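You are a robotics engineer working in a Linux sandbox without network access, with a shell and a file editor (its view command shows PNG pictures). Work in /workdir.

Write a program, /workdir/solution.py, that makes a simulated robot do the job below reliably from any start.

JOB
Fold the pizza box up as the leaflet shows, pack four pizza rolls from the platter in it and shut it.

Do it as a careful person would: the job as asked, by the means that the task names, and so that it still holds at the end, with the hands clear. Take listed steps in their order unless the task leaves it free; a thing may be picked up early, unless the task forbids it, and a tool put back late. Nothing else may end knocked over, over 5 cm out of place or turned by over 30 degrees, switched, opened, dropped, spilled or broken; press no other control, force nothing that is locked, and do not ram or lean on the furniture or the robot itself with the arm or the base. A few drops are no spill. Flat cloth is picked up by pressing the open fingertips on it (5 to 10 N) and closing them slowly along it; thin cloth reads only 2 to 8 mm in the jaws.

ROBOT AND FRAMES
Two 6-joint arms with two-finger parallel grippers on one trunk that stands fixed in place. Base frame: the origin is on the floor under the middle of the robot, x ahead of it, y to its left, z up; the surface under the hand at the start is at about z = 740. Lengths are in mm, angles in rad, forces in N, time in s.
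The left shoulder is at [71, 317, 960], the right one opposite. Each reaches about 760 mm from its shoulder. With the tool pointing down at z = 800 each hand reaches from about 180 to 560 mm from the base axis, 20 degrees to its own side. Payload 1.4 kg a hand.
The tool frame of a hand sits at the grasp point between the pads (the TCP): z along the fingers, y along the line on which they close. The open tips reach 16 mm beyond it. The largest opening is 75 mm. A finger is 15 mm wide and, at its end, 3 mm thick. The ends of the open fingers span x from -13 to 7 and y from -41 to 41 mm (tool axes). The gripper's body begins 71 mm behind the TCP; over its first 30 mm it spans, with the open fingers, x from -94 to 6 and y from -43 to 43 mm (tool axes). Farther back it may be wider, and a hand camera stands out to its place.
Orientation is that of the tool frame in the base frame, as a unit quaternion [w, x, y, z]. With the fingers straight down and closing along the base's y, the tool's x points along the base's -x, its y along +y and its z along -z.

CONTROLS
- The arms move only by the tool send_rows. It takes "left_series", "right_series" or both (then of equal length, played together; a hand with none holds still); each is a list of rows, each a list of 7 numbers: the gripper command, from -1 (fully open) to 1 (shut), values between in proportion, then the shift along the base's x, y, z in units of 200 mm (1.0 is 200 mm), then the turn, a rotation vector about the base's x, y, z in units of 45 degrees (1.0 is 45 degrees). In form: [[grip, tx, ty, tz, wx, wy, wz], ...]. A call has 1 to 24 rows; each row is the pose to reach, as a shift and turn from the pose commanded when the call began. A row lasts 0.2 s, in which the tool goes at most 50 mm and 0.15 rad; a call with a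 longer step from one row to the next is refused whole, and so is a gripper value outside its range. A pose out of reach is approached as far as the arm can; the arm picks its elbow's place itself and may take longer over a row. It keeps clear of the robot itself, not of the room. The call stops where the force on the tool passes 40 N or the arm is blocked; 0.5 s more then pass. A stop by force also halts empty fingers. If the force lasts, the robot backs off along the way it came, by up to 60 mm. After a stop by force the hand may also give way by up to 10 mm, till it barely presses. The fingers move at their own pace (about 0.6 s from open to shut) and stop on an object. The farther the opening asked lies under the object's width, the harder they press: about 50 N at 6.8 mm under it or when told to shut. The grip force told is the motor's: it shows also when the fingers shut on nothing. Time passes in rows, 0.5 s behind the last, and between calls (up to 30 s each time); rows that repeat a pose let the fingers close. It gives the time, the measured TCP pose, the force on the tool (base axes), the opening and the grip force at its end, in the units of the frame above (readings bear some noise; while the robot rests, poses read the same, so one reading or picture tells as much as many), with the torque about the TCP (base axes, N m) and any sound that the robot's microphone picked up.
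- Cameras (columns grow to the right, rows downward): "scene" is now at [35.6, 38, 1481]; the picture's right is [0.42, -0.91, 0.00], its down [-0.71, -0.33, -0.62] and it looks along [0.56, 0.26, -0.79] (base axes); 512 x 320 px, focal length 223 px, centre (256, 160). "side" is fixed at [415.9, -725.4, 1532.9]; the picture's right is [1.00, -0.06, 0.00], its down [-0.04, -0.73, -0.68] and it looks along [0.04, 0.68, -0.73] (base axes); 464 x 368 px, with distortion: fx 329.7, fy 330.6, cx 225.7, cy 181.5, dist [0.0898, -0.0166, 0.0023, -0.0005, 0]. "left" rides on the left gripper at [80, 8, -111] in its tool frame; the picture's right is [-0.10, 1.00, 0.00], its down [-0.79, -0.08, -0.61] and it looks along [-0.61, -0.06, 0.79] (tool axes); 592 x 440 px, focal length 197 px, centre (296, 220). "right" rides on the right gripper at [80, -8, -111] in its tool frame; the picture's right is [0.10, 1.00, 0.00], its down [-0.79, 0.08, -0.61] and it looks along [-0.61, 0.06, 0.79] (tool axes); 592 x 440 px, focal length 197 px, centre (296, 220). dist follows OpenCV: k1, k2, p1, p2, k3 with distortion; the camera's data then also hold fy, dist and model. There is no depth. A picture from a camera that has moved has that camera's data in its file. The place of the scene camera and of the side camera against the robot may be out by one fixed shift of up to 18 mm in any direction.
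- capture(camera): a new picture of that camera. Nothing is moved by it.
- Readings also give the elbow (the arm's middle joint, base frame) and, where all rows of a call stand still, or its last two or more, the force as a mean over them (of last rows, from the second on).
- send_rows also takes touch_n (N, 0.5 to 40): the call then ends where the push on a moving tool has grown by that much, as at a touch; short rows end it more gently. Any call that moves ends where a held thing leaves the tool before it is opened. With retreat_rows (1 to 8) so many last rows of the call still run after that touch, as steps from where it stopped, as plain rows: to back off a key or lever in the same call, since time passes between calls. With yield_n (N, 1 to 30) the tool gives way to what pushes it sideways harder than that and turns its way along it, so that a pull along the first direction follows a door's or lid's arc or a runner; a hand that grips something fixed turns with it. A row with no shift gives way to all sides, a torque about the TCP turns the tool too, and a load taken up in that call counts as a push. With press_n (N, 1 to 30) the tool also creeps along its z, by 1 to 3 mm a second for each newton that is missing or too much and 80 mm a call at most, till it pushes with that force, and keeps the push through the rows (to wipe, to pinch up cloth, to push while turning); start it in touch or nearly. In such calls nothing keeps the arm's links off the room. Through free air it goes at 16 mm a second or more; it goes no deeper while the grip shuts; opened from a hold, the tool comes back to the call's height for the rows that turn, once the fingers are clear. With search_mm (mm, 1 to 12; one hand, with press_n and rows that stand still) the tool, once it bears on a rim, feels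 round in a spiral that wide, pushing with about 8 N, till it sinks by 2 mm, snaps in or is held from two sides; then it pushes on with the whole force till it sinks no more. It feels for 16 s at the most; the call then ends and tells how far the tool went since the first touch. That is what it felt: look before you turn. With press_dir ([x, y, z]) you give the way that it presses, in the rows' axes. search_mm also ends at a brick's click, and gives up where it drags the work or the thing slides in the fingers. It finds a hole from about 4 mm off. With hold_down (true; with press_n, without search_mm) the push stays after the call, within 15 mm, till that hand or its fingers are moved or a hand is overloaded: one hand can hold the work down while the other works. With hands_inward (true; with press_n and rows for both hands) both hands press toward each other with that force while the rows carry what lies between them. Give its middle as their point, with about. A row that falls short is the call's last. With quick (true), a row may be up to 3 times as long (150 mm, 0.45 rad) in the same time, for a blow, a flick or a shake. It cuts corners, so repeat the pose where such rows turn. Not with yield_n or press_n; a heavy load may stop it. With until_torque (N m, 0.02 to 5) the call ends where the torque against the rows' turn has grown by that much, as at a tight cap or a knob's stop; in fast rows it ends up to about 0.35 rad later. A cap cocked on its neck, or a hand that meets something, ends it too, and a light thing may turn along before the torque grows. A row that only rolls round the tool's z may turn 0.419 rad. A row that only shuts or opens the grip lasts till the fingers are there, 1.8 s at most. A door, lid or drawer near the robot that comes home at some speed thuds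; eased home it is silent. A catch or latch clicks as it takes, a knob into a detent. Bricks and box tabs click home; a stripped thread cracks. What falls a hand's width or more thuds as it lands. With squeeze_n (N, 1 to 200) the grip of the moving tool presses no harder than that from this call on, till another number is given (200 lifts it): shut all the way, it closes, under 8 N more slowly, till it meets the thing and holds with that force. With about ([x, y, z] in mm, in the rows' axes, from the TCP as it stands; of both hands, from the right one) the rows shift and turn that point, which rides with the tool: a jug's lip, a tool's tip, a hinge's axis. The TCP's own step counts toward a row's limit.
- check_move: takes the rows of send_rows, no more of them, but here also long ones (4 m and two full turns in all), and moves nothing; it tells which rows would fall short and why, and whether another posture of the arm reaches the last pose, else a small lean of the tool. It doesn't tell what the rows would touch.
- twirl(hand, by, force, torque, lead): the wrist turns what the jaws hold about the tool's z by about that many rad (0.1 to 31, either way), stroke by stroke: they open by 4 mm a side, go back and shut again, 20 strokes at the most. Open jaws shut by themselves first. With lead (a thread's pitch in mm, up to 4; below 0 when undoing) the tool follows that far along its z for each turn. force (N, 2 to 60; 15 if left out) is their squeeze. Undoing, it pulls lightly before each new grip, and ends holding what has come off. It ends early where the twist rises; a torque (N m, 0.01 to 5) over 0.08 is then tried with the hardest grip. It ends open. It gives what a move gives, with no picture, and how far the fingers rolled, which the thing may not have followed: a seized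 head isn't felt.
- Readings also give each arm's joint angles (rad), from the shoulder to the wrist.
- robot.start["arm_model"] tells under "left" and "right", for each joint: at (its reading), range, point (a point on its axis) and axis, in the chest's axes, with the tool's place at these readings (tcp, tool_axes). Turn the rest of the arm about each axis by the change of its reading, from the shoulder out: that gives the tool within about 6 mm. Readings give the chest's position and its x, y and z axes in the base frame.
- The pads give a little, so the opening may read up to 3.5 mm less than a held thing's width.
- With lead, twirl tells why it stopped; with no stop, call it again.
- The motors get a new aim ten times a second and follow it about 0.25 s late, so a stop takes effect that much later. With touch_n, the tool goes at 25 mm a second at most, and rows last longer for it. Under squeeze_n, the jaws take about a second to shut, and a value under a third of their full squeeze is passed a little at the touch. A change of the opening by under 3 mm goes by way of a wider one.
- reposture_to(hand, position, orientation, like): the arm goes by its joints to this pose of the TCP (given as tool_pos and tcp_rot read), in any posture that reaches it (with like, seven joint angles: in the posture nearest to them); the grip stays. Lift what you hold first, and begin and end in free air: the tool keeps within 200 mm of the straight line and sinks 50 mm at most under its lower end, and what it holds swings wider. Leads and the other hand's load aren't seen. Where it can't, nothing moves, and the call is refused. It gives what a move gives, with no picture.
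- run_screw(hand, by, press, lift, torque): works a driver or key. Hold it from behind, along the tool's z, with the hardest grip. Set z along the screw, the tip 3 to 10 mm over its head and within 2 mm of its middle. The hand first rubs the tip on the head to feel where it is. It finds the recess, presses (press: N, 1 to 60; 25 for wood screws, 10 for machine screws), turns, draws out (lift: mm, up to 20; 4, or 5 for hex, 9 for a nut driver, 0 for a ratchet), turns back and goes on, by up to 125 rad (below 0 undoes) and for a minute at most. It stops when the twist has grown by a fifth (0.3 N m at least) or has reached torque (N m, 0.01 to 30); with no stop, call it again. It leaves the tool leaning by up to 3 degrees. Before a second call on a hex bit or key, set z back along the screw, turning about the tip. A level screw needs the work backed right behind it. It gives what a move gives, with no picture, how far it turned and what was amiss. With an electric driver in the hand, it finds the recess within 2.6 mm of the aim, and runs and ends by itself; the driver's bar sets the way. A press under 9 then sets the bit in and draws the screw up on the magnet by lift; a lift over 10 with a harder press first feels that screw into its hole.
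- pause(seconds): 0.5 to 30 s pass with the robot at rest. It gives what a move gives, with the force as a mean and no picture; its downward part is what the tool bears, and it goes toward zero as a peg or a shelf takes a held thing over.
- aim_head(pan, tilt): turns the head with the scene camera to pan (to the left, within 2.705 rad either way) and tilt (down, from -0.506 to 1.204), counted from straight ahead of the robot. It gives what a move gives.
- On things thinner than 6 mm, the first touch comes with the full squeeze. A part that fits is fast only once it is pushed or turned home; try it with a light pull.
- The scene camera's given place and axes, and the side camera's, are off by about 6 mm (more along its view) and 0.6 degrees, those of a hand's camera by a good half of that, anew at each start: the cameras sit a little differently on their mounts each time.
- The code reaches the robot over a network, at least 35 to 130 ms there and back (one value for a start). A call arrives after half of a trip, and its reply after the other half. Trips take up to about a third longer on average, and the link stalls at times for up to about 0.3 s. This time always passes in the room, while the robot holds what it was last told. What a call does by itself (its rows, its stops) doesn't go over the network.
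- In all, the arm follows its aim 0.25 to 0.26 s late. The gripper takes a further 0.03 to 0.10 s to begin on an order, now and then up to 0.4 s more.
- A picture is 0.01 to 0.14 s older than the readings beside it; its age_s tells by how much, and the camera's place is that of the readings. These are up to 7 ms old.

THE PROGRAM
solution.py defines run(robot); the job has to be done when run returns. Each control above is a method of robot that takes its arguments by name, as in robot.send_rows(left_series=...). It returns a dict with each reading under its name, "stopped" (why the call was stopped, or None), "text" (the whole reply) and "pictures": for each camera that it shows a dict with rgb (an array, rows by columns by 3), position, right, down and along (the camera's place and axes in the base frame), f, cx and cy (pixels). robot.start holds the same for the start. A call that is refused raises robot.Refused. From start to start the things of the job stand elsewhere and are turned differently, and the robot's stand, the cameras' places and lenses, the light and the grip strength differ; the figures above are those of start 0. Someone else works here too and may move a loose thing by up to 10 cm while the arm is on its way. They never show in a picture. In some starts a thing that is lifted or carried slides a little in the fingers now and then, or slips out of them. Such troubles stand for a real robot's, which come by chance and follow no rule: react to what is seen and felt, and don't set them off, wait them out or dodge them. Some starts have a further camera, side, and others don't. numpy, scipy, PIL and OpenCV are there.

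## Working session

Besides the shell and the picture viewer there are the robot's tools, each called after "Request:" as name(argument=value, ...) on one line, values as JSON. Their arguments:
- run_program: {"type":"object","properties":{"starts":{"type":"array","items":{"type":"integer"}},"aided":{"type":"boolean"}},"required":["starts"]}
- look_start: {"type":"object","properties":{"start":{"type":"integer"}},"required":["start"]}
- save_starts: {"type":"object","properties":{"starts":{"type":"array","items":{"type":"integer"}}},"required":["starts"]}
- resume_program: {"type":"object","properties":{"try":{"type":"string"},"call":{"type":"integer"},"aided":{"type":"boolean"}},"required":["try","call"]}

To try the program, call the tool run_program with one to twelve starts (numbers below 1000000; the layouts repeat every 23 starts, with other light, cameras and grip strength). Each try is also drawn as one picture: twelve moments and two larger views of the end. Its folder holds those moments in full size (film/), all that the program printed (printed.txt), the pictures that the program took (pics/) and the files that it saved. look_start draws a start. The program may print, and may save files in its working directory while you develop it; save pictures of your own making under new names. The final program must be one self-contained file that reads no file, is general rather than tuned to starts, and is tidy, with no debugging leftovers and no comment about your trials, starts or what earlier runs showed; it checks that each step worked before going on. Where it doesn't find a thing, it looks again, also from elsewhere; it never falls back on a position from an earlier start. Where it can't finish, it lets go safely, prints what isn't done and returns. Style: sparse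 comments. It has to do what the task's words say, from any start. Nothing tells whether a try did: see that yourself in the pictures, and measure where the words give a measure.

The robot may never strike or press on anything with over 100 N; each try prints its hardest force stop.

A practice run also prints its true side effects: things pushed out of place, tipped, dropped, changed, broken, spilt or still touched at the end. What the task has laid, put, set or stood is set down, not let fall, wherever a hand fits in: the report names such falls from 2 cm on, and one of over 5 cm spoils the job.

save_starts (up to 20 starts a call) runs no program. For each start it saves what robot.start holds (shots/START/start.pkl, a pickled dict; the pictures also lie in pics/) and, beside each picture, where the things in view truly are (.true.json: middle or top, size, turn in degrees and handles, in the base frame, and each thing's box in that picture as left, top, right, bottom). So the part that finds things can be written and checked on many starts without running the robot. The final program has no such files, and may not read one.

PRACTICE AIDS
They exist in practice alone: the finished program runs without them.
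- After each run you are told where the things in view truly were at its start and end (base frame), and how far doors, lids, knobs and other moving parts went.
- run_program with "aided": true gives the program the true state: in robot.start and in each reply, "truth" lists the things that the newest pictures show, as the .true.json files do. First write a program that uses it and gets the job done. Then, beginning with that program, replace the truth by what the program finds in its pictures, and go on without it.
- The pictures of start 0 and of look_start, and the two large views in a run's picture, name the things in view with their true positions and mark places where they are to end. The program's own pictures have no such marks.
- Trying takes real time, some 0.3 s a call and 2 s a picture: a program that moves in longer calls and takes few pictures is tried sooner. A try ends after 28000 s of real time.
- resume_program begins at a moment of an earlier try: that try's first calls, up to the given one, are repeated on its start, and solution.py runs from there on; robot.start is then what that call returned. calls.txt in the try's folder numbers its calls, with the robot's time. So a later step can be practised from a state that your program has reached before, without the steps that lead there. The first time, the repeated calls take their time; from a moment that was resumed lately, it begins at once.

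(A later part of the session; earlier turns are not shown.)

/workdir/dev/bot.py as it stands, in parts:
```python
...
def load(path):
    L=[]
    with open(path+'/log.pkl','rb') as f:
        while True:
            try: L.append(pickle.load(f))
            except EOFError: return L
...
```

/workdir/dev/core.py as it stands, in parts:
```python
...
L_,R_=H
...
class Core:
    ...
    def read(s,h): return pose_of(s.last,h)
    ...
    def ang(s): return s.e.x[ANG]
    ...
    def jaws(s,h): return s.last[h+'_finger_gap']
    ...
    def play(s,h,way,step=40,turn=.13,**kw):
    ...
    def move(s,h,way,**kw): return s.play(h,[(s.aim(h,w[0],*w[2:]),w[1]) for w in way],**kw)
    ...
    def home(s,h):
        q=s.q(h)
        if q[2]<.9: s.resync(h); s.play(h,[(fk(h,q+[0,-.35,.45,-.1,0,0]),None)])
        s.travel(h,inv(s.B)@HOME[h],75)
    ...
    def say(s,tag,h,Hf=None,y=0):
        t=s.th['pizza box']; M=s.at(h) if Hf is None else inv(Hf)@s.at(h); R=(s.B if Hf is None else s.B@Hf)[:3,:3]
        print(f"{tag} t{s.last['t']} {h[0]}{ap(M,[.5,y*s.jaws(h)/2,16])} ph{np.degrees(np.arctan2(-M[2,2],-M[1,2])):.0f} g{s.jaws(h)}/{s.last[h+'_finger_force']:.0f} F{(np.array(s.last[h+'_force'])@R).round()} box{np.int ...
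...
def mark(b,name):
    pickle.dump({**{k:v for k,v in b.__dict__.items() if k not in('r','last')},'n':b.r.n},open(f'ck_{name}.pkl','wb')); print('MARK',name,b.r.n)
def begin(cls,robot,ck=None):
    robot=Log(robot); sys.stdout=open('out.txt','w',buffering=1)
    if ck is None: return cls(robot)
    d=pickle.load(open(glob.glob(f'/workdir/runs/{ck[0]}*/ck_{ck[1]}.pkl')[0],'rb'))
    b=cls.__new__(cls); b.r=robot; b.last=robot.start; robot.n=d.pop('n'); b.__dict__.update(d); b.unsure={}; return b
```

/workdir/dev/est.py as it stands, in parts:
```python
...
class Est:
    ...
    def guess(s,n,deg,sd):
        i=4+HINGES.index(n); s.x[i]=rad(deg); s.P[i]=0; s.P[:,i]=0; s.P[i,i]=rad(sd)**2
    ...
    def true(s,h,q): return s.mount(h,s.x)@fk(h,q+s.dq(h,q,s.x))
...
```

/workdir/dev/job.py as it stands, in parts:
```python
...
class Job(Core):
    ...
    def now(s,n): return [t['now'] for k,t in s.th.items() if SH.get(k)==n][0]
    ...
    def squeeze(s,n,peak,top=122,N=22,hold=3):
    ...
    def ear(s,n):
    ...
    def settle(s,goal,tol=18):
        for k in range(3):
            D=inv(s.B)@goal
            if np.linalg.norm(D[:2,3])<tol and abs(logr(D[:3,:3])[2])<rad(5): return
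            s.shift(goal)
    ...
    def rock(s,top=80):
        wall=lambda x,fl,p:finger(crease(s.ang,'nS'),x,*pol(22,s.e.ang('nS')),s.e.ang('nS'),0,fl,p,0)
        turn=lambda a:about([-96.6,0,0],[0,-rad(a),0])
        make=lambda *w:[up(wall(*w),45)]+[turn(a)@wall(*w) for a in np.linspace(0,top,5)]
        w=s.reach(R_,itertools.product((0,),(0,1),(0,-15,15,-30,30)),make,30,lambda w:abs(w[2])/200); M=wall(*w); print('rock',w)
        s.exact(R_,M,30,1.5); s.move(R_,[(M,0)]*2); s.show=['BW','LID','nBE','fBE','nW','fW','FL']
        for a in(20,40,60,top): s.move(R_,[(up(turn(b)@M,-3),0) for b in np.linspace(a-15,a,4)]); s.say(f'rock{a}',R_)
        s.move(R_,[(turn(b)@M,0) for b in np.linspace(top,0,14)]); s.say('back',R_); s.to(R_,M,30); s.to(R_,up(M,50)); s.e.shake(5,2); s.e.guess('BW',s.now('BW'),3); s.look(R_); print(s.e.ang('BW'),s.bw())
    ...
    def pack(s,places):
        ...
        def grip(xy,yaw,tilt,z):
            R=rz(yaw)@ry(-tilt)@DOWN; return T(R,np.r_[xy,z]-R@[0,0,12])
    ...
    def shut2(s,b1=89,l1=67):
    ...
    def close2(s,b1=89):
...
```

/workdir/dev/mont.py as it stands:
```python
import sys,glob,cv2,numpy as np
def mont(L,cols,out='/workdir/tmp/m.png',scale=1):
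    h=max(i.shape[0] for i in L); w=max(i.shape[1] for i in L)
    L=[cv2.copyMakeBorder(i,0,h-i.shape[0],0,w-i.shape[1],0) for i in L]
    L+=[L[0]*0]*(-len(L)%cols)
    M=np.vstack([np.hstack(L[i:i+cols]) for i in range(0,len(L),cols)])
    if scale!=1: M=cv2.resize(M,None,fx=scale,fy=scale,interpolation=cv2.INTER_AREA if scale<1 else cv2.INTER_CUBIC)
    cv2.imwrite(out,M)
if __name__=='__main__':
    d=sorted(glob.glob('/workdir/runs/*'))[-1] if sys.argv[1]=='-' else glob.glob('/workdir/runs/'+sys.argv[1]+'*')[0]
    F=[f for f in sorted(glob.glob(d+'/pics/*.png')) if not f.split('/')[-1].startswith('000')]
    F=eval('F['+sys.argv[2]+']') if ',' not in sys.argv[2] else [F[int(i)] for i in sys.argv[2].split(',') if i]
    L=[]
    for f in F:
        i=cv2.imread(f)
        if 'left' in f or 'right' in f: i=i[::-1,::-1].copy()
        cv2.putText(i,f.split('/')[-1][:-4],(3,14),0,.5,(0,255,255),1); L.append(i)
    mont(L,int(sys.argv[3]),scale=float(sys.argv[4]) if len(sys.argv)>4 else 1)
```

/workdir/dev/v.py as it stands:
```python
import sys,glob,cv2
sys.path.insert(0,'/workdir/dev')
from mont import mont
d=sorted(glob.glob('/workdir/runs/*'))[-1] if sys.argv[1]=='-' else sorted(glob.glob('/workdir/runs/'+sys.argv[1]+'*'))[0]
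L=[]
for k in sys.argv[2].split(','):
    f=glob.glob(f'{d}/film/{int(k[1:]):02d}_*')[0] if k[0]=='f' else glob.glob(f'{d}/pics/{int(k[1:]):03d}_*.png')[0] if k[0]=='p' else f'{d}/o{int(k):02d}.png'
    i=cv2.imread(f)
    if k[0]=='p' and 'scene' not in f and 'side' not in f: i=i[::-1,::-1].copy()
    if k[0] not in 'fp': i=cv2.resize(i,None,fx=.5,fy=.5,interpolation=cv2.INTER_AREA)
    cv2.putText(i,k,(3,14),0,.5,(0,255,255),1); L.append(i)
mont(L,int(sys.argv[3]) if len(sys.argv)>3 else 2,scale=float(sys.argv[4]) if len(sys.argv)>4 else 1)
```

View /workdir/tmp/m.png

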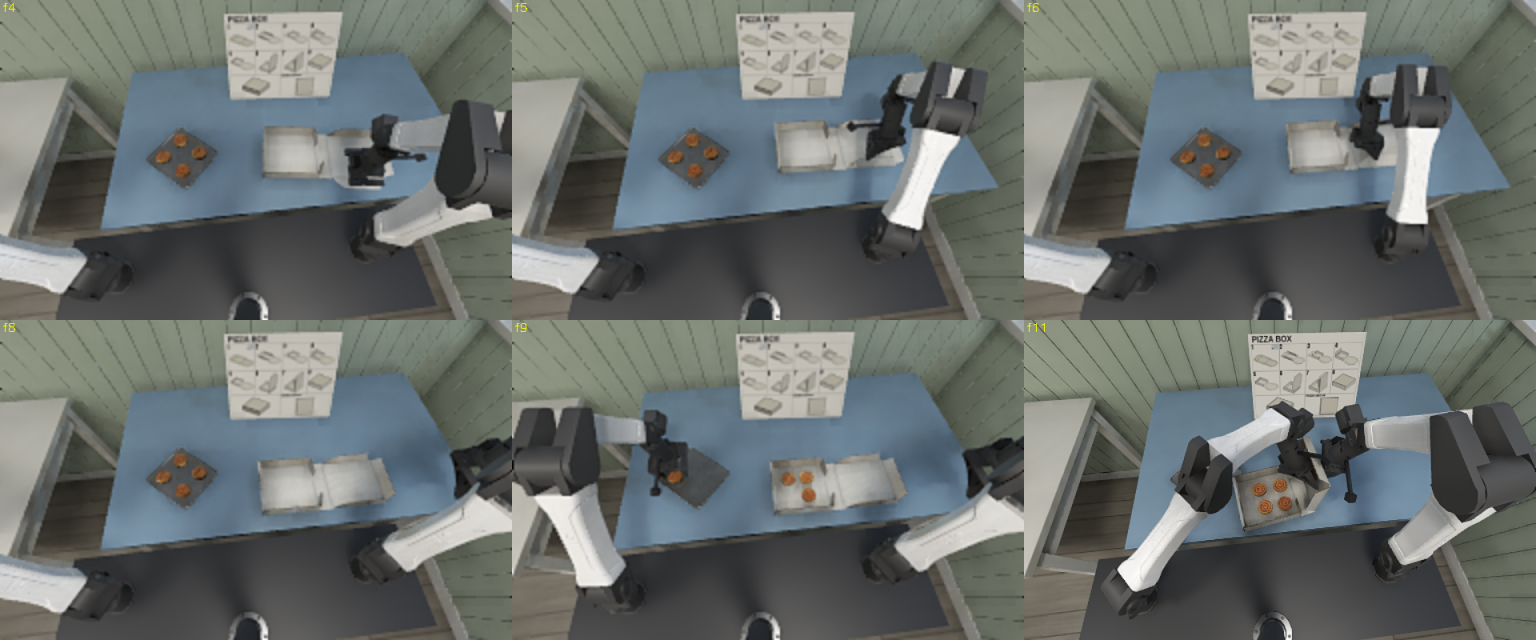

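```bash
cd /workdir; sed -i 's/squeeze_n=10); s.say(.grip.,h)/squeeze_n=5); s.say("grip",h)/' dev/job.py; cat > dev/exp.py <<'E'
from job import *
def run(robot):
    s=begin(Job,robot,('058','wings'))
    s.settle(T(rz(90),[360,-160,740]),12); s.ear('nBE'); s.rock(60); s.home(R_); mark(s,'rock')
    assert s.now('BW')>12 or s.e.ang('BW')>12
    s.pack([ap(inv(s.B),[*p,754])[:2] for p in([379,193],[506,207],[441,264],[444,136])]); mark(s,'packed')
    s.home(L_); s.shut2(); mark(s,'half'); s.close2()
E
```

```text
(no output)
```

Request:
resume_program(try="058_start58", call=380, aided=true)

```text
start 58: the program ran to its end; ended at 817 s after 158 calls; force stops 1, the hardest at 40 N; side effects: pizza roll4 broken; pizza box lid is still touched; picture: runs/059_start58/film.png
truly, at the start (base frame, mm): pizza box middle [390.0, -195.0, 741.0], turned -178.0 degrees; pizza roll middle [379.0, 193.0, 754.0], turned -41.0 degrees; pizza box inside top [390.0, -197.0, 743.0], turned -178.0 degrees; pizza roll middle [506.0, 207.0, 754.0], turned -161.0 degrees; pizza roll middle [441.0, 264.0, 754.0], turned 119.0 degrees; pizza roll middle [444.0, 136.0, 754.0], turned 39.0 degrees; pizza box right front ear middle [270.0, -76.0, 741.0], turned to -0.0 degrees (shut 90.0, open 0.0); pizza box right side middle [274.0, -199.0, 741.0], turned to 0.0 degrees (shut 90.0, open 0.0); pizza box front wall middle [386.0, -74.0, 741.0], turned to -0.0 degrees (shut 90.0, open 0.0); pizza box wall top middle [385.0, -47.0, 741.0], turned to -0.0 degrees (shut 90.0, open 0.0); pizza box inner wall middle [384.0, -20.0, 741.0], turned to 0.0 degrees (shut 90.0, open 0.0); platter middle [443.0, 200.0, 745.0], turned -41.0 degrees; pizza box right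 back ear middle [278.0, -319.0, 741.0], turned to 0.0 degrees (shut 90.0, open 0.0); pizza box left front ear middle [501.0, -69.0, 741.0], turned to -0.0 degrees (shut 90.0, open 0.0); pizza box back wall middle [394.0, -316.0, 741.0], turned to -0.0 degrees (shut 90.0, open 0.0); pizza box left side middle [505.0, -192.0, 741.0], turned to 0.0 degrees (shut 90.0, open 0.0)
truly, at the end (base frame, mm): pizza box middle [365.0, -23.0, 741.0], turned 176.0 degrees; pizza roll middle [395.0, -56.0, 753.0], turned 17.0 degrees; pizza box inside top [364.0, -24.0, 743.0], turned 176.0 degrees; pizza roll middle [332.0, -41.0, 753.0], turned -102.0 degrees; pizza roll middle [405.0, 16.0, 753.0], turned 115.0 degrees; pizza roll middle [339.0, 25.0, 753.0], turned 65.0 degrees; pizza box lid middle [355.0, -147.0, 868.0], turned to 46.1 degrees (shut 90.0, open 0.0); pizza box right lid wing middle [269.0, -121.0, 870.0], turned to 87.3 degrees (shut 90.0, open 0.0); pizza box left back ear middle [423.0, -121.0, 766.0], turned to 88.3 degrees (shut 90.0, open 0.0); pizza box back wall middle [356.0, -136.0, 759.0], turned to 47.0 degrees (shut 90.0, open 0.0); pizza box left side middle [457.0, -30.0, 766.0], turned to 88.4 degrees (shut 90.0, open 0.0); pizza box lid flap middle [357.0, -123.0, 966.0], turned to 66.9 degrees (shut 90.0, open 0.0); pizza box right back ear middle [293.0, -110.0, 766.0], turned to 92.9 degrees (shut 90.0, open 0.0); pizza box left lid wing middle [451.0, -137.0, 870.0], turned to 65.3 degrees (shut 90.0, open 0.0); pizza box right side middle [273.0, -16.0, 766.0], turned to 88.4 degrees (shut 90.0, open 0.0); pizza box wall top middle [372.0, 70.0, 791.0], turned to 73.0 degrees (shut 90.0, open 0.0)
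truly, parts that move: pizza box right front ear turns from 90 (shut) to 0 (open) degrees: -0 at the start, -0 to 90 on the way, 89.9 at the end; pizza box right side turns from 90 (shut) to 0 (open) degrees: 0 at the start, 0 to 89.6 on the way, 88.4 at the end; pizza box front wall turns from 90 (shut) to 0 (open) degrees: -0 at the start, -0 to 89.8 on the way, 89.7 at the end; pizza box wall top turns from 90 (shut) to 0 (open) degrees: -0 at the start, -0 to 76.8 on the way, 73 at the end; pizza box inner wall turns from 90 (shut) to 0 (open) degrees: 0 at the start, 0 to 105.9 on the way, 105.8 at the end; pizza box right back ear turns from 90 (shut) to 0 (open) degrees: 0 at the start, 0 to 160.7 on the way, 92.9 at the end; pizza box left front ear turns from 90 (shut) to 0 (open) degrees: -0 at the start, -0 to 89.9 on the way, 89.9 at the end; pizza box back wall turns from 90 (shut) to 0 (open) degrees: -0 at the start, -0.2 to 90.7 on the way, 47 at the end
```

```bash
cd /workdir; dev/o - 130 | cut -c1-180 | grep -v '^ \['
```

```text
shifted t547.3 r[-22.3 169.9  25.8] ph88 g2.2/52 F[ 1. -3.  1.] box[ 354 -157  742],0,0 nS=88
nBE 0 0 162 t564.7 r[-61.2  81.6  31.4] ph90 g2.2/52 F[ 1. -1. -0.] box[ 353 -155  742],0,0 nBE=161 nS=90
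ear nBE 87.0 83.7
  look 67 r [111, 99, 95, 82, 30, -19, 11] (138, 0.72, 1.5) hand [ 0.4  0.5 -0.1] box [-0.6 -0.1  0.2]  
rock (0, 0, 15)
rock20 t579.8 r[-25.   93.1  54.1] ph88 g2.2/52 F[ 4. -2.  2.] box[ 351 -164  775],1,18 nBE=84 BW=16 fBE=84 nW=88
rock40 t581.1 r[-47.3  91.9  76.1] ph88 g2.2/52 F[ 3. -2. -1.] box[ 353 -181  802],0,39 nBE=84 BW=38 fBE=84 nW=88
rock60 t582.5 r[-76.3  91.2  90.9] ph87 g2.2/52 F[0. 1. 4.] box[ 354 -207  825],0,59 nBE=87 BW=59 nW=88 fBE=87
rock60 t584.5 r[-77.1  91.4  91.1] ph87 g2.2/52 F[4. 4. 6.] box[ 353 -207  825],0,59 nBE=87 BW=59 nW=88 fBE=87
back t587.9 r[-7.5 92.9 25.3] ph89 g2.2/52 F[-4.  3.  3.] box[ 352 -154  742],0,0 nBE=87 BW=19 fBE=87 nW=88
18.402858339739584 BW 0 piv[354.0, -297.0, 741.0]
MARK rock 414
pack [292.  -88.3] (-33, -33) 36 -90 -105 [0.3, 0.18, 8, 26]
 seen [[ 290.7  -99.7]
grip t605.8 l[ 290.8 -103.    11.3] ph55 g45.1/3 F[-3. -1.  1.] box[ 352 -154  741],0,0 FL=55 nW=88
lift t607.6 l[ 291.5 -102.1   75.3] ph55 g39.2/13 F[-3. -3. -1.] box[ 352 -154  741],0,0 FL=55 nW=88
down t614.5 l[-33.8 -34.8  11. ] ph55 g40.3/6 F[1. 1. 2.] box[ 352 -154  741],0,0 fBE=87 BW=19 nBE=87
[(array([-29.1, -20.2,  13.1]), 0), (array([ 359.9, -150.5,   14.1]), 0), (array([417.9, -86.4,  14.1]), 0), (array([347.9, -23.3,  14.1]), 0)]
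pack [350.  -24.1] (-33, 33) 24 -90 -135 [0.3, 0.21, 28, 9]
RESYNC [9.  1.1 7.3]
 seen [[ 346.1  -33.5]
grip t626.6 l[346.4 -34.1   8.3] ph66 g45.1/2 F[ 1. -0.  0.] box[ 352 -154  741],0,0 FL=55 nW=88 fW=82
lift t628.1 l[347.2 -32.3  74. ] ph66 g39.2/12 F[-0. -1. -1.] box[ 352 -154  741],0,0 FL=55 nW=88 fW=82
down t634.3 l[-33.9  31.9   8.8] ph72 g39.2/7 F[0. 0. 2.] box[ 352 -154  741],0,0 nBE=87 BW=19 fBE=87
[(array([-28.2, -19.2,  13.1]), 0), (array([-28.3,  42.8,  13.1]), 0), (array([418.9, -85. ,  14.1]), 0), (array([ 360.9, -149.1,   14.1]), 0)]
pack [ 362.1 -151.3] (33, -33) 24 -90 -165 [0.3, 0.42, 24, 14]
 seen [[ 359.3 -160.5]
grip t646.9 l[ 360.8 -161.     8.6] ph66 g45.1/3 F[1. 1. 0.] box[ 352 -154  741],0,0 FL=55 nW=88 fW=82
lift t648.4 l[ 361.2 -157.9   69.5] ph66 g37.7/9 F[-1.  1. -0.] box[ 352 -154  741],0,0 FL=55 nW=88 fW=82
  look 71 l [121, 110, 105, 71, -30, -18, -44] (159, 0.68, 2.0) hand [0.3 1.1 0.1] box [-0.2 -1.6 -0.2]  
down t656.6 l[ 32.  -33.1   9.3] ph84 g37.4/7 F[ 1. -0.  2.] box[ 352 -154  741],0,0 fBE=87 BW=19 nBE=87 FL=55
[(array([-26.5, -19.5,  13.1]), 0), (array([-26.8,  42.5,  13.1]), 0), (array([ 40.4, -23.4,  13.1]), 0), (array([420.7, -84.1,  14.1]), 0)]
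pack [420.  -87.2] (33, 33) 12 -90 -135 [0.3, 0.3, 28, 4]
 seen [[418.1 -93.3]] [-1.9 -6. ]
grip t668.7 l[417.3 -92.5   6.2] ph78 g45.1/3 F[-0.  1.  0.] box[ 352 -154  741],0,0 FL=55 nW=88 fW=82 nBE=87
lift t670.3 l[417.7 -90.5  72.7] ph78 g40.7/5 F[-0. -5. -1.] box[ 352 -154  741],0,0 FL=55 nW=88 fW=82 nBE=87
  look 72 l [150, 142, 138, 118, 74, 9, 64] (190, 0.71, 2.6) hand [-0.4 -1.  -0.3] box [ 0.7  0.6 -0. ]  
down t677.6 l[32.4 33.1  8.6] ph81 g40.7/5 F[2. 2. 1.] box[ 352 -154  741],0,0 nBE=87 BW=19 fBE=87 FL=55
[(array([-27.1, -18.9,  13.1]), 0), (array([-27.4,  43.1,  13.1]), 0), (array([ 39.9, -22.7,  13.1]), 0), (array([38.6, 43.3, 13.1]), 0)]
MARK packed 476
shut (1, 15) (0, 0)
[18.  4.] BW 25 piv[353.0, -301.0, 762.0] t702.5 r[ -5.8 192.6  74.1] ph45 g0.0/39 F[ 1. -0. -0.] box[ 352 -161  741],0,0 FL=55 fW=82 nW=88
[36.  4.] BW 37 piv[353.0, -296.0, 770.0] t704.3 r[ -4.8 162.  128.2] ph45 g0.0/38 F[-2.  3. -1.] box[ 352 -161  741],0,0 FL=55 LID=3 fW=82 nW=88
[53.  4.] BW 50 piv[353.0, -288.0, 778.0] t706.1 r[ -5.4 115.3 168.8] ph46 g0.0/38 F[-2.  2.  0.] box[ 352 -161  741],0,0 FL=55 LID=7 fW=82 nW=88
[71.  4.] BW 66 piv[353.0, -278.0, 785.0] t707.9 r[ -5.3  54.7 181. ] ph46 g0.0/38 F[ 4. -0. -0.] box[ 352 -161  741],0,0 FL=55 LID=10 fW=82 nW=88
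[89.  4.] BW 84 piv[353.0, -263.0, 789.0] t709.5 r[ -4.4  -5.2 176.9] ph45 g0.0/39 F[-2.  3. -1.] box[ 352 -161  742],0,0 LID=10 FL=55 fW=82 nW=88
[89 15] BW 90 piv[353.0, -257.0, 789.0] t710.5 r[ -4.9 -28.3 173.3] ph48 g0.0/39 F[-2.  3. -0.] box[ 352 -161  741],1,0 LID=12 FL=55 fW=82 nW=88
[89 25] BW 90 piv[353.0, -257.0, 789.0] t711.5 r[ -5.  -48.1 165.4] ph51 g0.0/39 F[-2.  2.  1.] box[ 352 -161  741],1,0 LID=21 FL=55 fW=82 nW=88
[89 35] BW 90 piv[353.0, -257.0, 789.0] t712.5 r[ -5.3 -68.3 153.9] ph54 g0.0/38 F[-2.  2.  1.] box[ 352 -161  741],1,0 LID=32 FL=55 fW=82 nW=88
[89 45] BW 90 piv[353.0, -257.0, 789.0] t713.5 r[ -4.7 -84.4 141.2] ph57 g0.0/39 F[6. 2. 1.] box[ 352 -161  741],1,0 LID=42 FL=55 fW=82 nW=88
[89 54] BW 91 piv[366.0, -251.0, 789.0] t715.3 r[-12.1 -92.8 138.9] ph59 g0.0/38 F[ 1.  8. 13.] box[ 360 -155  741],3,0 LID=43 FL=55 fW=80 nW=88
[89 61] BW 91 piv[388.0, -243.0, 789.0] t717.0 r[ -25.1 -100.5  137.9] ph60 g0.0/38 F[ 3.  9. 14.] box[ 372 -148  741],9,0 LID=42 FL=55 fW=80 nW=88
   > 718.5 ['stopped in row 2 (right hand): the force on the tool passed its limit at 40 N (the readings are from after the stop); the commanded pose is now the me']
[89 67] BW 89 piv[418.0, -226.0, 789.0] t718.5 r[ -44.3 -107.3  140. ] ph60 g0.0/0 F[-0.  0.  2.] box[ 390 -134  741],17,0 LID=41 FL=55 nW=88 fW=80 BW=91
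  look 74 l [-32, -35, -30, 0, 0, 0, 0] (0, 0, 9) hand [0. 0. 0.] box [  0.  126.   -1.5] WT:80/73 IW:100/106 LID:61/41 fW:85/80 LOST
  choose -3.56 left (0, 1, 35) 0.58 -23
RESYNC [ -0.9  22.4 -10.7]
   > 724.4 ['left hand out of reach, approached as far as the arm can: row 18 (row 18: the arm would meet the other arm; short by 4.0 mm and 0.0 rad)']
RESYNC [-22.1   0.7 -32.2]
   > 725.1 ['left hand out of reach, approached as far as the arm can: row 1 (row 1: the arm would meet the other arm; short by 38.0 mm and 0.035 rad)']
  look 75 l [0, 0, 3, -1, 0, 0, -1] (4, 0.44, 0.1) hand [-0.1 -0.1 -0.1] box [-0.4  0.5  1.9] FL:55/114 LID:73/43 fW:85/80 BW:90/72 WT:80/73 nBE:86/93 IW:100/106 LOST
  choose -5.34 left (0, 1, 35) -0.08 0
RESYNC [-23.4  -0.7 -31.9]
REACH left -0.08
   > 727.4 ['left hand out of reach, approached as far as the arm can: row 1 (row 1: the arm would meet the other arm; short by 19.0 mm and 0.0 rad)']
RESYNC [ 50.1  19.8 -72.5]
   > 728.2 ['left hand out of reach, approached as far as the arm can: row 1 (row 1: the arm would meet the other arm; short by 32.0 mm and 0.017 rad)']
  look 76 l [2, 3, 0, 0, 0, 0, 0] (5, 0.56, 0.1) hand [-0.1  0.1 -0.1] box [-0.4 -0.6  1.6] FL:55/114 LID:70/43 fW:85/80 BW:90/72 WT:80/73 nBE:86/93 IW:100/106 LOST
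RESYNC [ 50.2  19.8 -72.4]
   > 730.9 ['left hand out of reach, approached as far as the arm can: row 1 (row 1: the arm would meet the other arm; short by 6.0 mm and 0.0 rad)']
RESYNC [-92.1   4.3 -27.2]
  look 77 l [-20, -27, -22, 27, 1, -13, -4] (142, 0.78, 2.7) hand [ 0.6 -0.4  1. ] box [-37.8 -14.3 -26.4] LID:74/39 fW:85/80 FL:55/92 WT:80/73 IW:100/106 
73.92489467436161 54.86960208572157
MARK half 511
tip 110.26814664428895 75.43979935263124
ready t736.5 l[113.7  -4.9  63. ] ph88 g0.0/39 F[-1. -5. -2.] box[350 -53 741],9,0 LID=56 fW=74 FL=68 fBE=88 BW=46 nBE=93
tuck[109.3  62.4] BW 45 piv[369.0, -180.0, 776.0] t738.1 l[108.1  -1.4  65.2] ph90 g0.0/38 F[ 1. -0.  0.] box[350 -53 741],9,0 LID=55 fW=73 FL=68 fBE=88 BW=47 nBE=93
tuck[99.8 60. ] BW 45 piv[369.0, -180.0, 776.0] t738.9 l[99.9  0.9 59.8] ph90 g0.0/39 F[0. 1. 1.] box[350 -53 741],9,0 LID=55 fW=73 FL=68 fBE=88 BW=47 nBE=93 nW=87
tuck[90.4 57.5] BW 45 piv[369.0, -180.0, 777.0] t740.4 l[90.7 -0.1 55.2] ph90 g0.0/39 F[ 1.  1. -0.] box[350 -52 741],9,0 LID=55 fW=69 FL=68 BW=47 fBE=88 nBE=93 nW=87
tuck[81. 55.] BW 45 piv[369.0, -180.0, 777.0] t741.2 l[80.3  0.  53.7] ph90 g0.0/39 F[3. 7. 1.] box[350 -52 741],9,0 LID=55 fW=69 BW=47 FL=68 nBE=93 fBE=88 nW=87
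74 BW 47 piv[354.0, -167.0, 777.0] t744.3 r[  -1.6 -116.5   85.6] ph65 g0.0/0 F[-2. -1. -0.] box[354 -39 741],0,0 LID=55 BW=48 nW=87 fBE=88 nBE=93 fW=64 FL=67
79 BW 46 piv[355.0, -165.0, 777.0] t745.0 r[  -3.5 -118.4   77.9] ph67 g0.0/0 F[0. 3. 1.] box[356 -36 741],-1,0 LID=57 BW=47 nW=87 nBE=93 fBE=88 fW=64 FL=67
84 BW 44 piv[356.0, -160.0, 776.0] t746.0 r[  -6.2 -123.3   66.5] ph68 g0.0/0 F[1. 2. 2.] box[360 -30 741],-2,0 LID=59 BW=45 nBE=93 fBE=88 nW=87 fW=65 FL=67
out BW 47 piv[357.0, -159.0, 777.0] t747.3 l[118.3  -8.2  65.1] ph88 g0.0/39 F[0. 7. 0.] box[360 -30 741],-1,0 LID=54 BW=48 nBE=93 nW=87 fBE=88 fW=65
88 BW 44 piv[357.0, -159.0, 775.0] t748.1 r[  -7.9 -122.8   58.8] ph69 g0.0/0 F[-1.  2.  2.] box[362 -29 741],-2,0 LID=58 BW=45 nBE=93 fBE=88 nW=87 fW=65
92 BW 42 piv[355.0, -156.0, 774.0] t748.9 r[  -5.9 -122.9   46.4] ph70 g0.0/0 F[-1.  3.  4.] box[364 -24 741],-4,0 BW=43 LID=55 nBE=93 fBE=88 nW=87 fW=65
95 BW 43 piv[355.0, -154.0, 775.0] t749.7 r[  -5.6 -123.9   43.2] ph70 g0.0/0 F[-0. -1.  2.] box[365 -23 741],-4,0 BW=44 nBE=93 LID=54 fBE=88 nW=87 fW=65
MARK down 528
off5 BW 45 piv[355.0, -153.0, 775.0] t750.7 r[24.1 -0.6 54.8] ph75 g0.0/0 F[ 0. -0. -2.] box[365 -23 741],-4,0 BW=45 LID=50 nBE=93 fBE=88 nW=87 fW=65
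off10 BW 45 piv[355.0, -153.0, 776.0] t751.4 r[24.1 -0.8 60.7] ph75 g0.0/0 F[-1. -0. -2.] box[365 -23 741],-4,0 LID=50 BW=45 nBE=93 fBE=88 nW=87 fW=65
off20 BW 46 piv[355.0, -153.0, 776.0] t752.4 r[23.9 -1.  69.5] ph75 g0.0/0 F[ 2.  0. -4.] box[365 -23 741],-4,0 LID=49 BW=46 nBE=93 nW=87 fBE=88 fW=65
off40 BW 46 piv[355.0, -152.0, 776.0] t753.6 r[23.8 -0.3 89. ] ph75 g0.0/0 F[ 1. -0. -4.] box[365 -23 741],-4,0 LID=47 nW=87 fBE=88 BW=47 nBE=93 fW=65 FL=67
off70 BW 47 piv[355.0, -152.0, 777.0] t755.0 r[ 24.6   0.2 119.5] ph75 g0.0/0 F[-1.  0. -0.] box[365 -23 741],-4,0 LID=46 nW=87 fBE=88 BW=47 FL=67 nBE=93 fW=65
later BW 47 piv[355.0, -152.0, 777.0] t757.6 r[ 24.6   0.2 119.5] ph75 g0.0/0 F[-0. -1. -1.] box[365 -23 741],-4,0 LID=46 nW=87 fBE=88 BW=47 FL=67 nBE=93 fW=65
later BW 47 piv[355.0, -152.0, 777.0] t766.2 r[ 24.7  -0.  120. ] ph75 g0.0/0 F[ 0. -0. -0.] box[365 -23 741],-4,0 LID=46 nW=87 fBE=88 BW=47 FL=67 nBE=93 fW=65
later BW 47 piv[355.0, -152.0, 777.0] t786.8 r[ 24.8  -0.  120.2] ph75 g0.0/0 F[-0. -0. -0.] box[365 -23 741],-4,0 LID=46 nW=87 fBE=88 BW=47 FL=67 nBE=93 fW=65
later BW 47 piv[355.0, -152.0, 777.0] t817.4 r[ 24.9   0.  120.5] ph75 g0.0/0 F[ 1. -2. -1.] box[365 -23 741],-4,0 LID=46 nW=87 fBE=88 BW=47 FL=67 nBE=93 fW=65
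```

```bash
cd /workdir; cat > tmp/g.py <<'E'
import sys; sys.path.insert(0,'/workdir/dev')
from job import *
import json
for run in('058','059'):
  L=load(glob.glob(f'runs/{run}*')[0]); print(run)
  for name,kw,r in L[1:]:
    if 'heard' in r.get('text',''): print(r.get('t'),[l for l in r['text'].split('\n') if 'heard' in l])
    if name=='send_rows' and 30<r['left_finger_gap']<50: print(r['t'],r['left_finger_gap'],r['left_finger_force'],kw.get('squeeze_n'),end=' | ')
  print([t for t in L[-1][2]['truth'] if t['name']=='pizza roll'])
print({tuple(t['size']) for f in glob.glob('shots/*/pics/000_scene.true.json') for t in json.load(open(f))['things'] if t['name']=='pizza roll'})
E
python3 tmp/g.py; python3 dev/v.py 059 f9,f10,f11 3 1
```

```text
058
631.8 45.9 6.3 10 | 633.4 40.7 7.2 None | 635.8 40.7 7.4 None | 637.2 40.7 7.5 None | 638.4 40.7 7.3 None | 650.0 45.5 6.1 10 | 651.4 40.7 7.3 None | 654.2 40.7 7.2 None | 657.4 40.7 6.8 None | 659.3 40.7 7.0 None | 660.5 40.7 7.5 None | 671.5 44.8 4.9 10 | 673.0 40.0 6.2 None | 675.8 40.0 6.8 None | 677.8 40.0 6.1 None | 678.6 40.0 6.1 None | 679.8 40.0 6.5 None | 692.0 45.1 6.0 10 | 693.5 40.3 6.7 None | 696.3 40.3 6.8 None | 698.9 40.3 6.5 None | 699.7 40.3 6.8 None | 700.9 40.3 6.9 None | [{'name': 'pizza roll', 'centre': [374.0, -64.0, 753.0], 'size': [52.0, 51.0, 20.0], 'yaw': 32.0, 'tilt': 0, 'foot_top_z': [743.0, 762.0]}, {'name': 'pizza roll', 'centre': [304.0, -72.0, 753.0], 'size': [52.0, 51.0, 20.0], 'yaw': -62.0, 'tilt': 0, 'foot_top_z': [743.0, 762.0]}, {'name': 'pizza roll', 'centre': [365.0, 11.0, 753.0], 'size': [52.0, 51.0, 20.0], 'yaw': 132.0, 'tilt': 0, 'foot_top_z': [743.0, 762.0]}, {'name': 'pizza roll', 'centre': [298.0, -4.0, 753.0], 'size': [52.0, 51.0, 20.0], 'yaw': 84.0, 'tilt': 0, 'foot_top_z': [743.0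, 762.0]}]
059
605.8 45.1 3.0 5 | 607.6 39.2 13.1 None | 610.0 40.3 5.9 None | 611.8 40.3 6.7 None | 612.6 40.3 6.0 None | 613.4 40.3 5.9 None | 614.5 40.3 5.9 None | 626.6 45.1 2.5 5 | 628.1 39.2 11.5 None | 630.7 39.2 7.1 None | 632.4 39.2 7.5 None | 633.1 39.2 7.1 None | 634.3 39.2 7.1 None | 646.9 45.1 2.6 5 | 648.4 37.7 9.4 None | 651.2 37.4 6.4 None | 653.8 37.4 6.4 None | 654.6 37.4 5.8 None | 655.4 37.4 6.3 None | 656.6 37.4 6.8 None | 668.7 45.1 2.8 5 | 670.3 40.7 5.3 None | 673.1 40.7 5.6 None | 675.6 40.7 6.0 None | 676.4 40.7 5.1 None | 677.6 40.7 5.4 None | [{'name': 'pizza roll', 'centre': [395.0, -56.0, 753.0], 'size': [52.0, 51.0, 20.0], 'yaw': 17.0, 'tilt': 0, 'foot_top_z': [743.0, 763.0]}, {'name': 'pizza roll', 'centre': [332.0, -41.0, 753.0], 'size': [52.0, 51.0, 20.0], 'yaw': -102.0, 'tilt': 0, 'foot_top_z': [743.0, 763.0]}, {'name': 'pizza roll', 'centre': [405.0, 16.0, 753.0], 'size': [52.0, 51.0, 20.0], 'yaw': 115.0, 'tilt': 0, 'foot_top_z': [743.0, 763.0]}, {'name': 'pizza roll', 'centre': [339.0, 25.0, 753.0], 'size': [52.0, 51.0, 20.0], 'yaw': 65.0, 'tilt': 0, 'foot_top_z': [743.0, 763.0]}]
{(52.0, 51.0, 20.0)}
```

View /workdir/runs/059_start58/film.png

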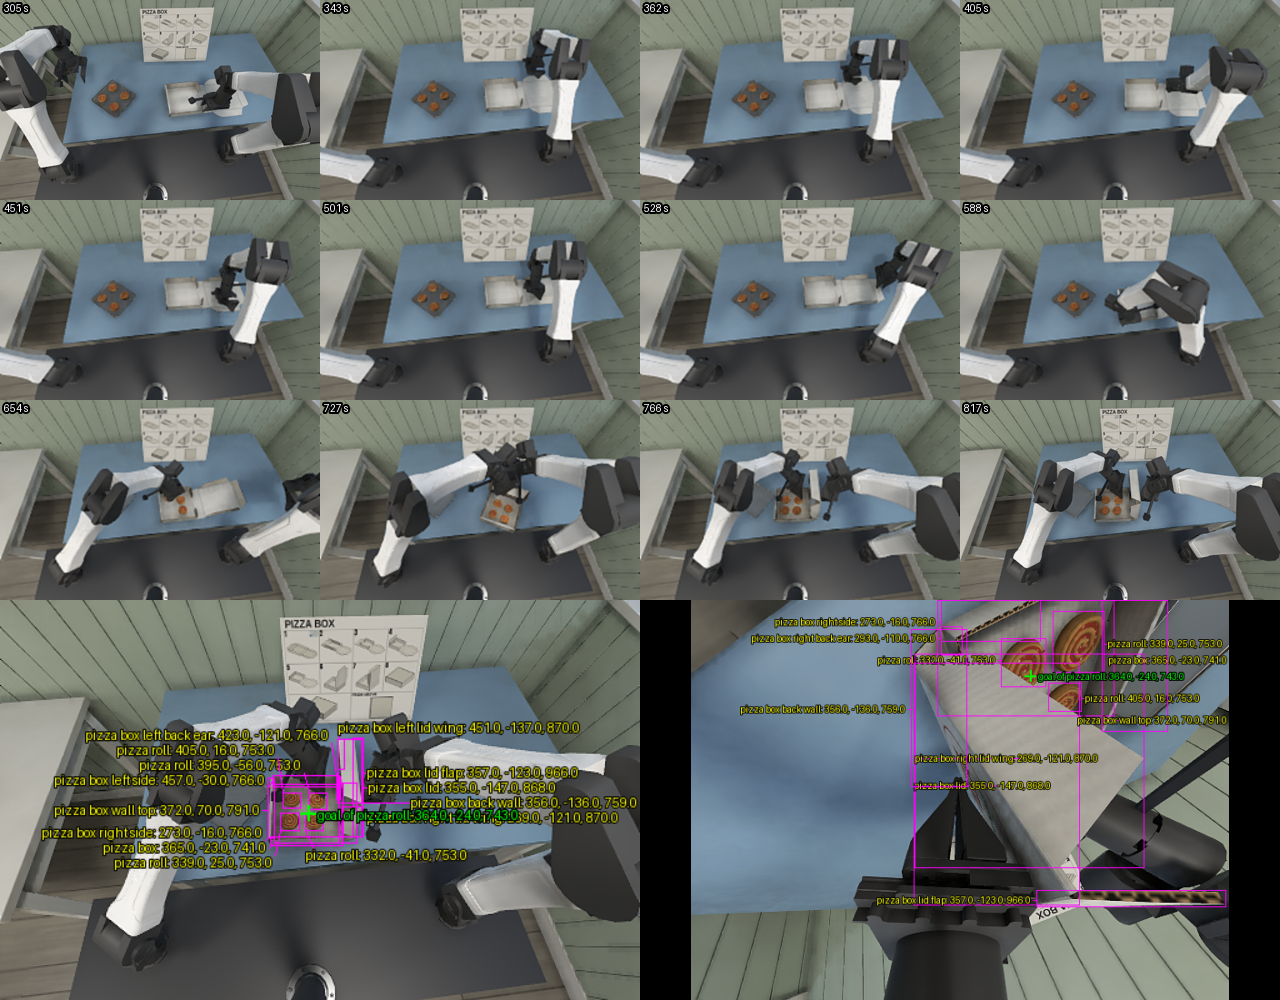

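```bash
cd /workdir; python3 - <<'E'
t=open('dev/job.py').read()
t=t.replace('''s.move(h,[(grip(xy,y0,tilt,13),0)]*2,squeeze_n=5); s.say("grip",h); g=s.jaws(h)''','''log=[]
            for g in(56,52,49,46,43,40):
                s.play(h,[(s.cmd[h],g)]*2); log.append((g,s.jaws(h),s.last[h+'_finger_force']))
                if log[-1][2]>3.5: break
            print(log); g=50''')
open('dev/job.py','w').write(t)
E
cat > dev/exp.py <<'E'
from job import *
def run(robot):
    s=begin(Job,robot,('058','wings')); s.e.guess('fW',82,1)
    s.settle(T(rz(90),[425,-192,740]),5); s.squeeze('fW',158)
    s.settle(T(rz(90),[360,-160,740]),12); s.ear('nBE'); s.rock(60); s.home(R_); mark(s,'rock')
    assert s.now('fW')>=84.5
    s.pack([ap(inv(s.B),[*p,754])[:2] for p in([379,193],[506,207],[441,264],[444,136])]); mark(s,'packed')
    s.home(L_); s.shut2(); mark(s,'half'); s.close2()
E
```

```text
(no output)
```

Request:
resume_program(try="058_start58", call=380, aided=true)

```text
start 58: the program crashed; ended at 625 s after 56 calls; force stops 0; side effects: none; picture: runs/060_start58/film.png
truly, at the start (base frame, mm): pizza box middle [390.0, -195.0, 741.0], turned -178.0 degrees; pizza roll middle [379.0, 193.0, 754.0], turned -41.0 degrees; pizza box inside top [390.0, -197.0, 743.0], turned -178.0 degrees; pizza roll middle [506.0, 207.0, 754.0], turned -161.0 degrees; pizza roll middle [441.0, 264.0, 754.0], turned 119.0 degrees; pizza roll middle [444.0, 136.0, 754.0], turned 39.0 degrees; pizza box right front ear middle [270.0, -76.0, 741.0], turned to -0.0 degrees (shut 90.0, open 0.0); pizza box right side middle [274.0, -199.0, 741.0], turned to 0.0 degrees (shut 90.0, open 0.0); pizza box front wall middle [386.0, -74.0, 741.0], turned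 to -0.0 degrees (shut 90.0, open 0.0); pizza box wall top middle [385.0, -47.0, 741.0], turned to -0.0 degrees (shut 90.0, open 0.0); pizza box inner wall middle [384.0, -20.0, 741.0], turned to 0.0 degrees (shut 90.0, open 0.0); platter middle [443.0, 200.0, 745.0], turned -41.0 degrees; pizza box right back ear middle [278.0, -319.0, 741.0], turned to 0.0 degrees (shut 90.0, open 0.0); pizza box left front ear middle [501.0, -69.0, 741.0], turned to -0.0 degrees (shut 90.0, open 0.0); pizza box back wall middle [394.0, -316.0, 741.0], turned to -0.0 degrees (shut 90.0, open 0.0); pizza box left side middle [505.0, -192.0, 741.0], turned to 0.0 degrees (shut 90.0, open 0.0)
truly, at the end (base frame, mm): pizza box middle [354.0, -155.0, 741.0], turned 180.0 degrees; pizza roll middle [379.0, 193.0, 754.0], turned -41.0 degrees; pizza box inside top [354.0, -157.0, 743.0], turned 180.0 degrees; pizza roll middle [506.0, 207.0, 754.0], turned -161.0 degrees; pizza roll middle [441.0, 264.0, 754.0], turned 119.0 degrees; pizza roll middle [444.0, 136.0, 754.0], turned 39.0 degrees; pizza box lid flap middle [354.0, -478.0, 830.0], turned to 55.2 degrees (shut 90.0, open 0.0); pizza box right lid wing middle [266.0, -382.0, 803.0], turned to 87.5 degrees (shut 90.0, open 0.0); pizza box lid middle [354.0, -384.0, 784.0], turned to -1.1 degrees (shut 90.0, open 0.0); pizza box left lid wing middle [443.0, -382.0, 803.0], turned to 84.2 degrees (shut 90.0, open 0.0); pizza box right back ear middle [289.0, -249.0, 766.0], turned to 87.0 degrees (shut 90.0, open 0.0); pizza box back wall middle [354.0, -274.0, 749.0], turned to 18.6 degrees (shut 90.0, open 0.0)
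truly, parts that move: pizza box right front ear turns from 90 (shut) to 0 (open) degrees: -0 at the start, -0 to 89.7 on the way, 89.6 at the end; pizza box right side turns from 90 (shut) to 0 (open) degrees: 0 at the start, 0 to 89.5 on the way, 88.6 at the end; pizza box front wall turns from 90 (shut) to 0 (open) degrees: -0 at the start, -0 to 89.6 on the way, 89.6 at the end; pizza box wall top turns from 90 (shut) to 0 (open) degrees: -0 at the start, -0 to 76.8 on the way, 76.8 at the end; pizza box inner wall turns from 90 (shut) to 0 (open) degrees: 0 at the start, 0 to 102.2 on the way, 102.1 at the end; pizza box right back ear turns from 90 (shut) to 0 (open) degrees: 0 at the start, 0 to 160.6 on the way, 87 at the end; pizza box left front ear turns from 90 (shut) to 0 (open) degrees: -0 at the start, -0 to 89.6 on the way, 89.6 at the end; pizza box back wall turns from 90 (shut) to 0 (open) degrees: -0 at the start, -0.2 to 59.3 on the way, 18.6 at the end
Traceback (most recent call last):
  File "/workdir/dev/exp.py", line 6, in run
    assert s.now('fW')>=84.5
           ^^^^^^^^^^^^^^^^^
AssertionError
```

```bash
cd /workdir; dev/o - 130 | cut -c1-180 | grep -v -e '^ \[' -e '^ seen' -e '^\[(array'
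```

```text
shifted t547.4 r[-51.4 105.3  24.5] ph89 g2.2/51 F[ 1. -1. -0.] box[ 416 -188  742],0,0 nS=89
squeeze fW (-10, 1) d 40 end 18.7
rolled t559.0 r[-10.2 -46.   -1.1] ph120 g41.8/0 F[-2. -2. 20.] box[ 417 -188  742],0,0 fW=111
   > 561.1 ['stopped in row 5 (right hand): the arm was blocked (hand on something outside); the commanded pose is now the measured one']
shut t561.1 r[ -7.2 -25.2  11.6] ph125 g17.0/1 F[-1.  1. -1.] box[ 414 -187  741],-1,0 fW=114
held t564.6 r[ -7.6 -26.8  10.4] ph125 g17.0/2 F[-1.  1.  0.] box[ 414 -187  742],-1,0 fW=116
  look 66 r [62, 60, 56] (96, 0.72, 3.1) hand [ 0.8 -0.3  0.6] box [-3.5  3.2 -1.8] fW:92/84 
RESYNC [ 0.2 20.  12.8]
shifted t577.4 r[-20.3 148.6  26.9] ph88 g2.2/53 F[-0. -2. -1.] box[ 355 -157  742],-1,0 nS=88
nBE 0 0 162 t595.5 r[-59.8  79.4  32.5] ph90 g2.2/52 F[ 0. -1. -1.] box[ 355 -156  742],-1,0 nBE=161 nS=90
ear nBE 87.0 83.3
rock (0, 0, 15)
rock20 t610.0 r[-24.7  92.3  52.6] ph88 g2.2/52 F[ 3. -2.  2.] box[ 354 -163  773],0,18 nBE=83 BW=18 fBE=84 nW=88
rock40 t611.4 r[-46.9  92.   75.7] ph88 g2.2/52 F[ 2. -3.  6.] box[ 355 -180  802],0,39 nBE=84 BW=39 fBE=84 nW=88
rock60 t612.8 r[-76.2  90.8  90.7] ph87 g2.2/52 F[3. 1. 6.] box[ 356 -206  824],0,59 nBE=87 BW=59 nW=88 fBE=87
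rock60 t614.6 r[-75.9  90.4  90.8] ph87 g2.2/52 F[3. 5. 8.] box[ 356 -207  824],-1,59 nBE=87 BW=59 nW=88 fBE=87
back t618.0 r[-8.6 92.7 25.3] ph88 g2.2/52 F[-3.  1.  2.] box[ 354 -155  742],0,0 nBE=87 BW=19 fBE=87 nW=88
19.461741978483733 BW -0 piv[355.0, -297.0, 741.0]
MARK rock 436
  File "/workdir/dev/exp.py", line 6, in run
    assert s.now('fW')>=84.5
           ^^^^^^^^^^^^^^^^^
AssertionError
```

```bash
cd /workdir; cat > dev/exp.py <<'E'
from job import *
def run(robot):
    s=begin(Job,robot,('060','rock'))
    s.pack([ap(inv(s.B),[*p,754])[:2] for p in([379,193],[506,207],[441,264],[444,136])]); mark(s,'packed')
    s.home(L_); s.shut2(); mark(s,'half'); s.close2()
E
```

```text
(no output)
```

Request:
resume_program(try="060_start58", call=436, aided=true)

```text
start 58: the program crashed; ended at 790 s after 113 calls; force stops 0; side effects: pizza roll2 broken; pizza roll4 broken; pizza box lid is still touched; picture: runs/061_start58/film.png
truly, at the start (base frame, mm): pizza box middle [390.0, -195.0, 741.0], turned -178.0 degrees; pizza roll middle [379.0, 193.0, 754.0], turned -41.0 degrees; pizza box inside top [390.0, -197.0, 743.0], turned -178.0 degrees; pizza roll middle [506.0, 207.0, 754.0], turned -161.0 degrees; pizza roll middle [441.0, 264.0, 754.0], turned 119.0 degrees; pizza roll middle [444.0, 136.0, 754.0], turned 39.0 degrees; pizza box right front ear middle [270.0, -76.0, 741.0], turned to -0.0 degrees (shut 90.0, open 0.0); pizza box right side middle [274.0, -199.0, 741.0], turned to 0.0 degrees (shut 90.0, open 0.0); pizza box front wall middle [386.0, -74.0, 741.0], turned to -0.0 degrees (shut 90.0, open 0.0); pizza box wall top middle [385.0, -47.0, 741.0], turned to -0.0 degrees (shut 90.0, open 0.0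); pizza box inner wall middle [384.0, -20.0, 741.0], turned to 0.0 degrees (shut 90.0, open 0.0); platter middle [443.0, 200.0, 745.0], turned -41.0 degrees; pizza box right back ear middle [278.0, -319.0, 741.0], turned to 0.0 degrees (shut 90.0, open 0.0); pizza box left front ear middle [501.0, -69.0, 741.0], turned to -0.0 degrees (shut 90.0, open 0.0); pizza box back wall middle [394.0, -316.0, 741.0], turned to -0.0 degrees (shut 90.0, open 0.0); pizza box left side middle [505.0, -192.0, 741.0], turned to 0.0 degrees (shut 90.0, open 0.0)
truly, at the end (base frame, mm): pizza box middle [354.0, -160.0, 741.0], turned -180.0 degrees; pizza box lid middle [354.0, -174.0, 829.0], turned to 64.0 degrees (shut 90.0, open 0.0); pizza box lid flap middle [354.0, -74.0, 859.0], turned to 55.0 degrees (shut 90.0, open 0.0); pizza box left lid wing middle [442.0, -162.0, 813.0], turned to 86.5 degrees (shut 90.0, open 0.0); pizza box right lid wing middle [266.0, -163.0, 813.0], turned to 87.5 degrees (shut 90.0, open 0.0); pizza box wall top middle [354.0, -67.0, 790.0], turned to 76.6 degrees (shut 90.0, open 0.0); pizza box inner wall middle [354.0, -70.0, 767.0], turned to 102.3 degrees (shut 90.0, open 0.0); pizza box left side middle [446.0, -160.0, 766.0], turned to 88.5 degrees (shut 90.0, open 0.0); pizza box front wall middle [354.0, -63.0, 766.0], turned to 89.6 degrees (shut 90.0, open 0.0); pizza box right side middle [262.0, -160.0, 766.0], turned to 88.5 degrees (shut 90.0, open 0.0); pizza box back wall middle [354.0, -256.0, 766.0], turned to 90.5 degrees (shut 90.0, open 0.0); pizza box right front ear middle [291.0, -67.0, 766.0], turned to 89.9 degrees (shut 90.0, open 0.0); pizza box left back ear middle [419.0, -253.0, 766.0], turned to 90.0 degrees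 (shut 90.0, open 0.0); pizza box right back ear middle [289.0, -253.0, 766.0], turned to 90.0 degrees (shut 90.0, open 0.0); platter middle [443.0, 200.0, 745.0], turned -41.0 degrees; pizza box leaflet middle [780.0, -207.0, 873.0], turned -94.0 degrees
truly, parts that move: pizza box right front ear turns from 90 (shut) to 0 (open) degrees: -0 at the start, -0 to 89.9 on the way, 89.9 at the end; pizza box right side turns from 90 (shut) to 0 (open) degrees: 0 at the start, 0 to 89.5 on the way, 88.5 at the end; pizza box front wall turns from 90 (shut) to 0 (open) degrees: -0 at the start, -0 to 89.6 on the way, 89.6 at the end; pizza box wall top turns from 90 (shut) to 0 (open) degrees: -0 at the start, -0 to 76.8 on the way, 76.6 at the end; pizza box inner wall turns from 90 (shut) to 0 (open) degrees: 0 at the start, 0 to 102.3 on the way, 102.3 at the end; pizza box right back ear turns from 90 (shut) to 0 (open) degrees: 0 at the start, 0 to 160.6 on the way, 90 at the end; pizza box left front ear turns from 90 (shut) to 0 (open) degrees: -0 at the start, -0 to 89.9 on the way, 89.9 at the end; pizza box back wall turns from 90 (shut) to 0 (open) degrees: -0 at the start, -0.2 to 90.5 on the way, 90.5 at the end
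Traceback (most recent call last):
  File "/workdir/dev/exp.py", line 5, in run
    s.home(L_); s.shut2(); mark(s,'half'); s.close2()
                ~~~~~~~^^
  File "/workdir/dev/job.py", line 213, in shut2
    s.o=o; s.w=w; s.e.guess('BW',90,.5); s.look(L_,LID=(55,l1,80)); print(s.e.ang('LID'),s.e.ang('FL'))
                                         ~~~~~~^^^^^^^^^^^^^^^^^^^
  File "/workdir/dev/core.py", line 169, in look
    raise Stuck('the box is not to be seen')
core.Stuck: the box is not to be seen
```

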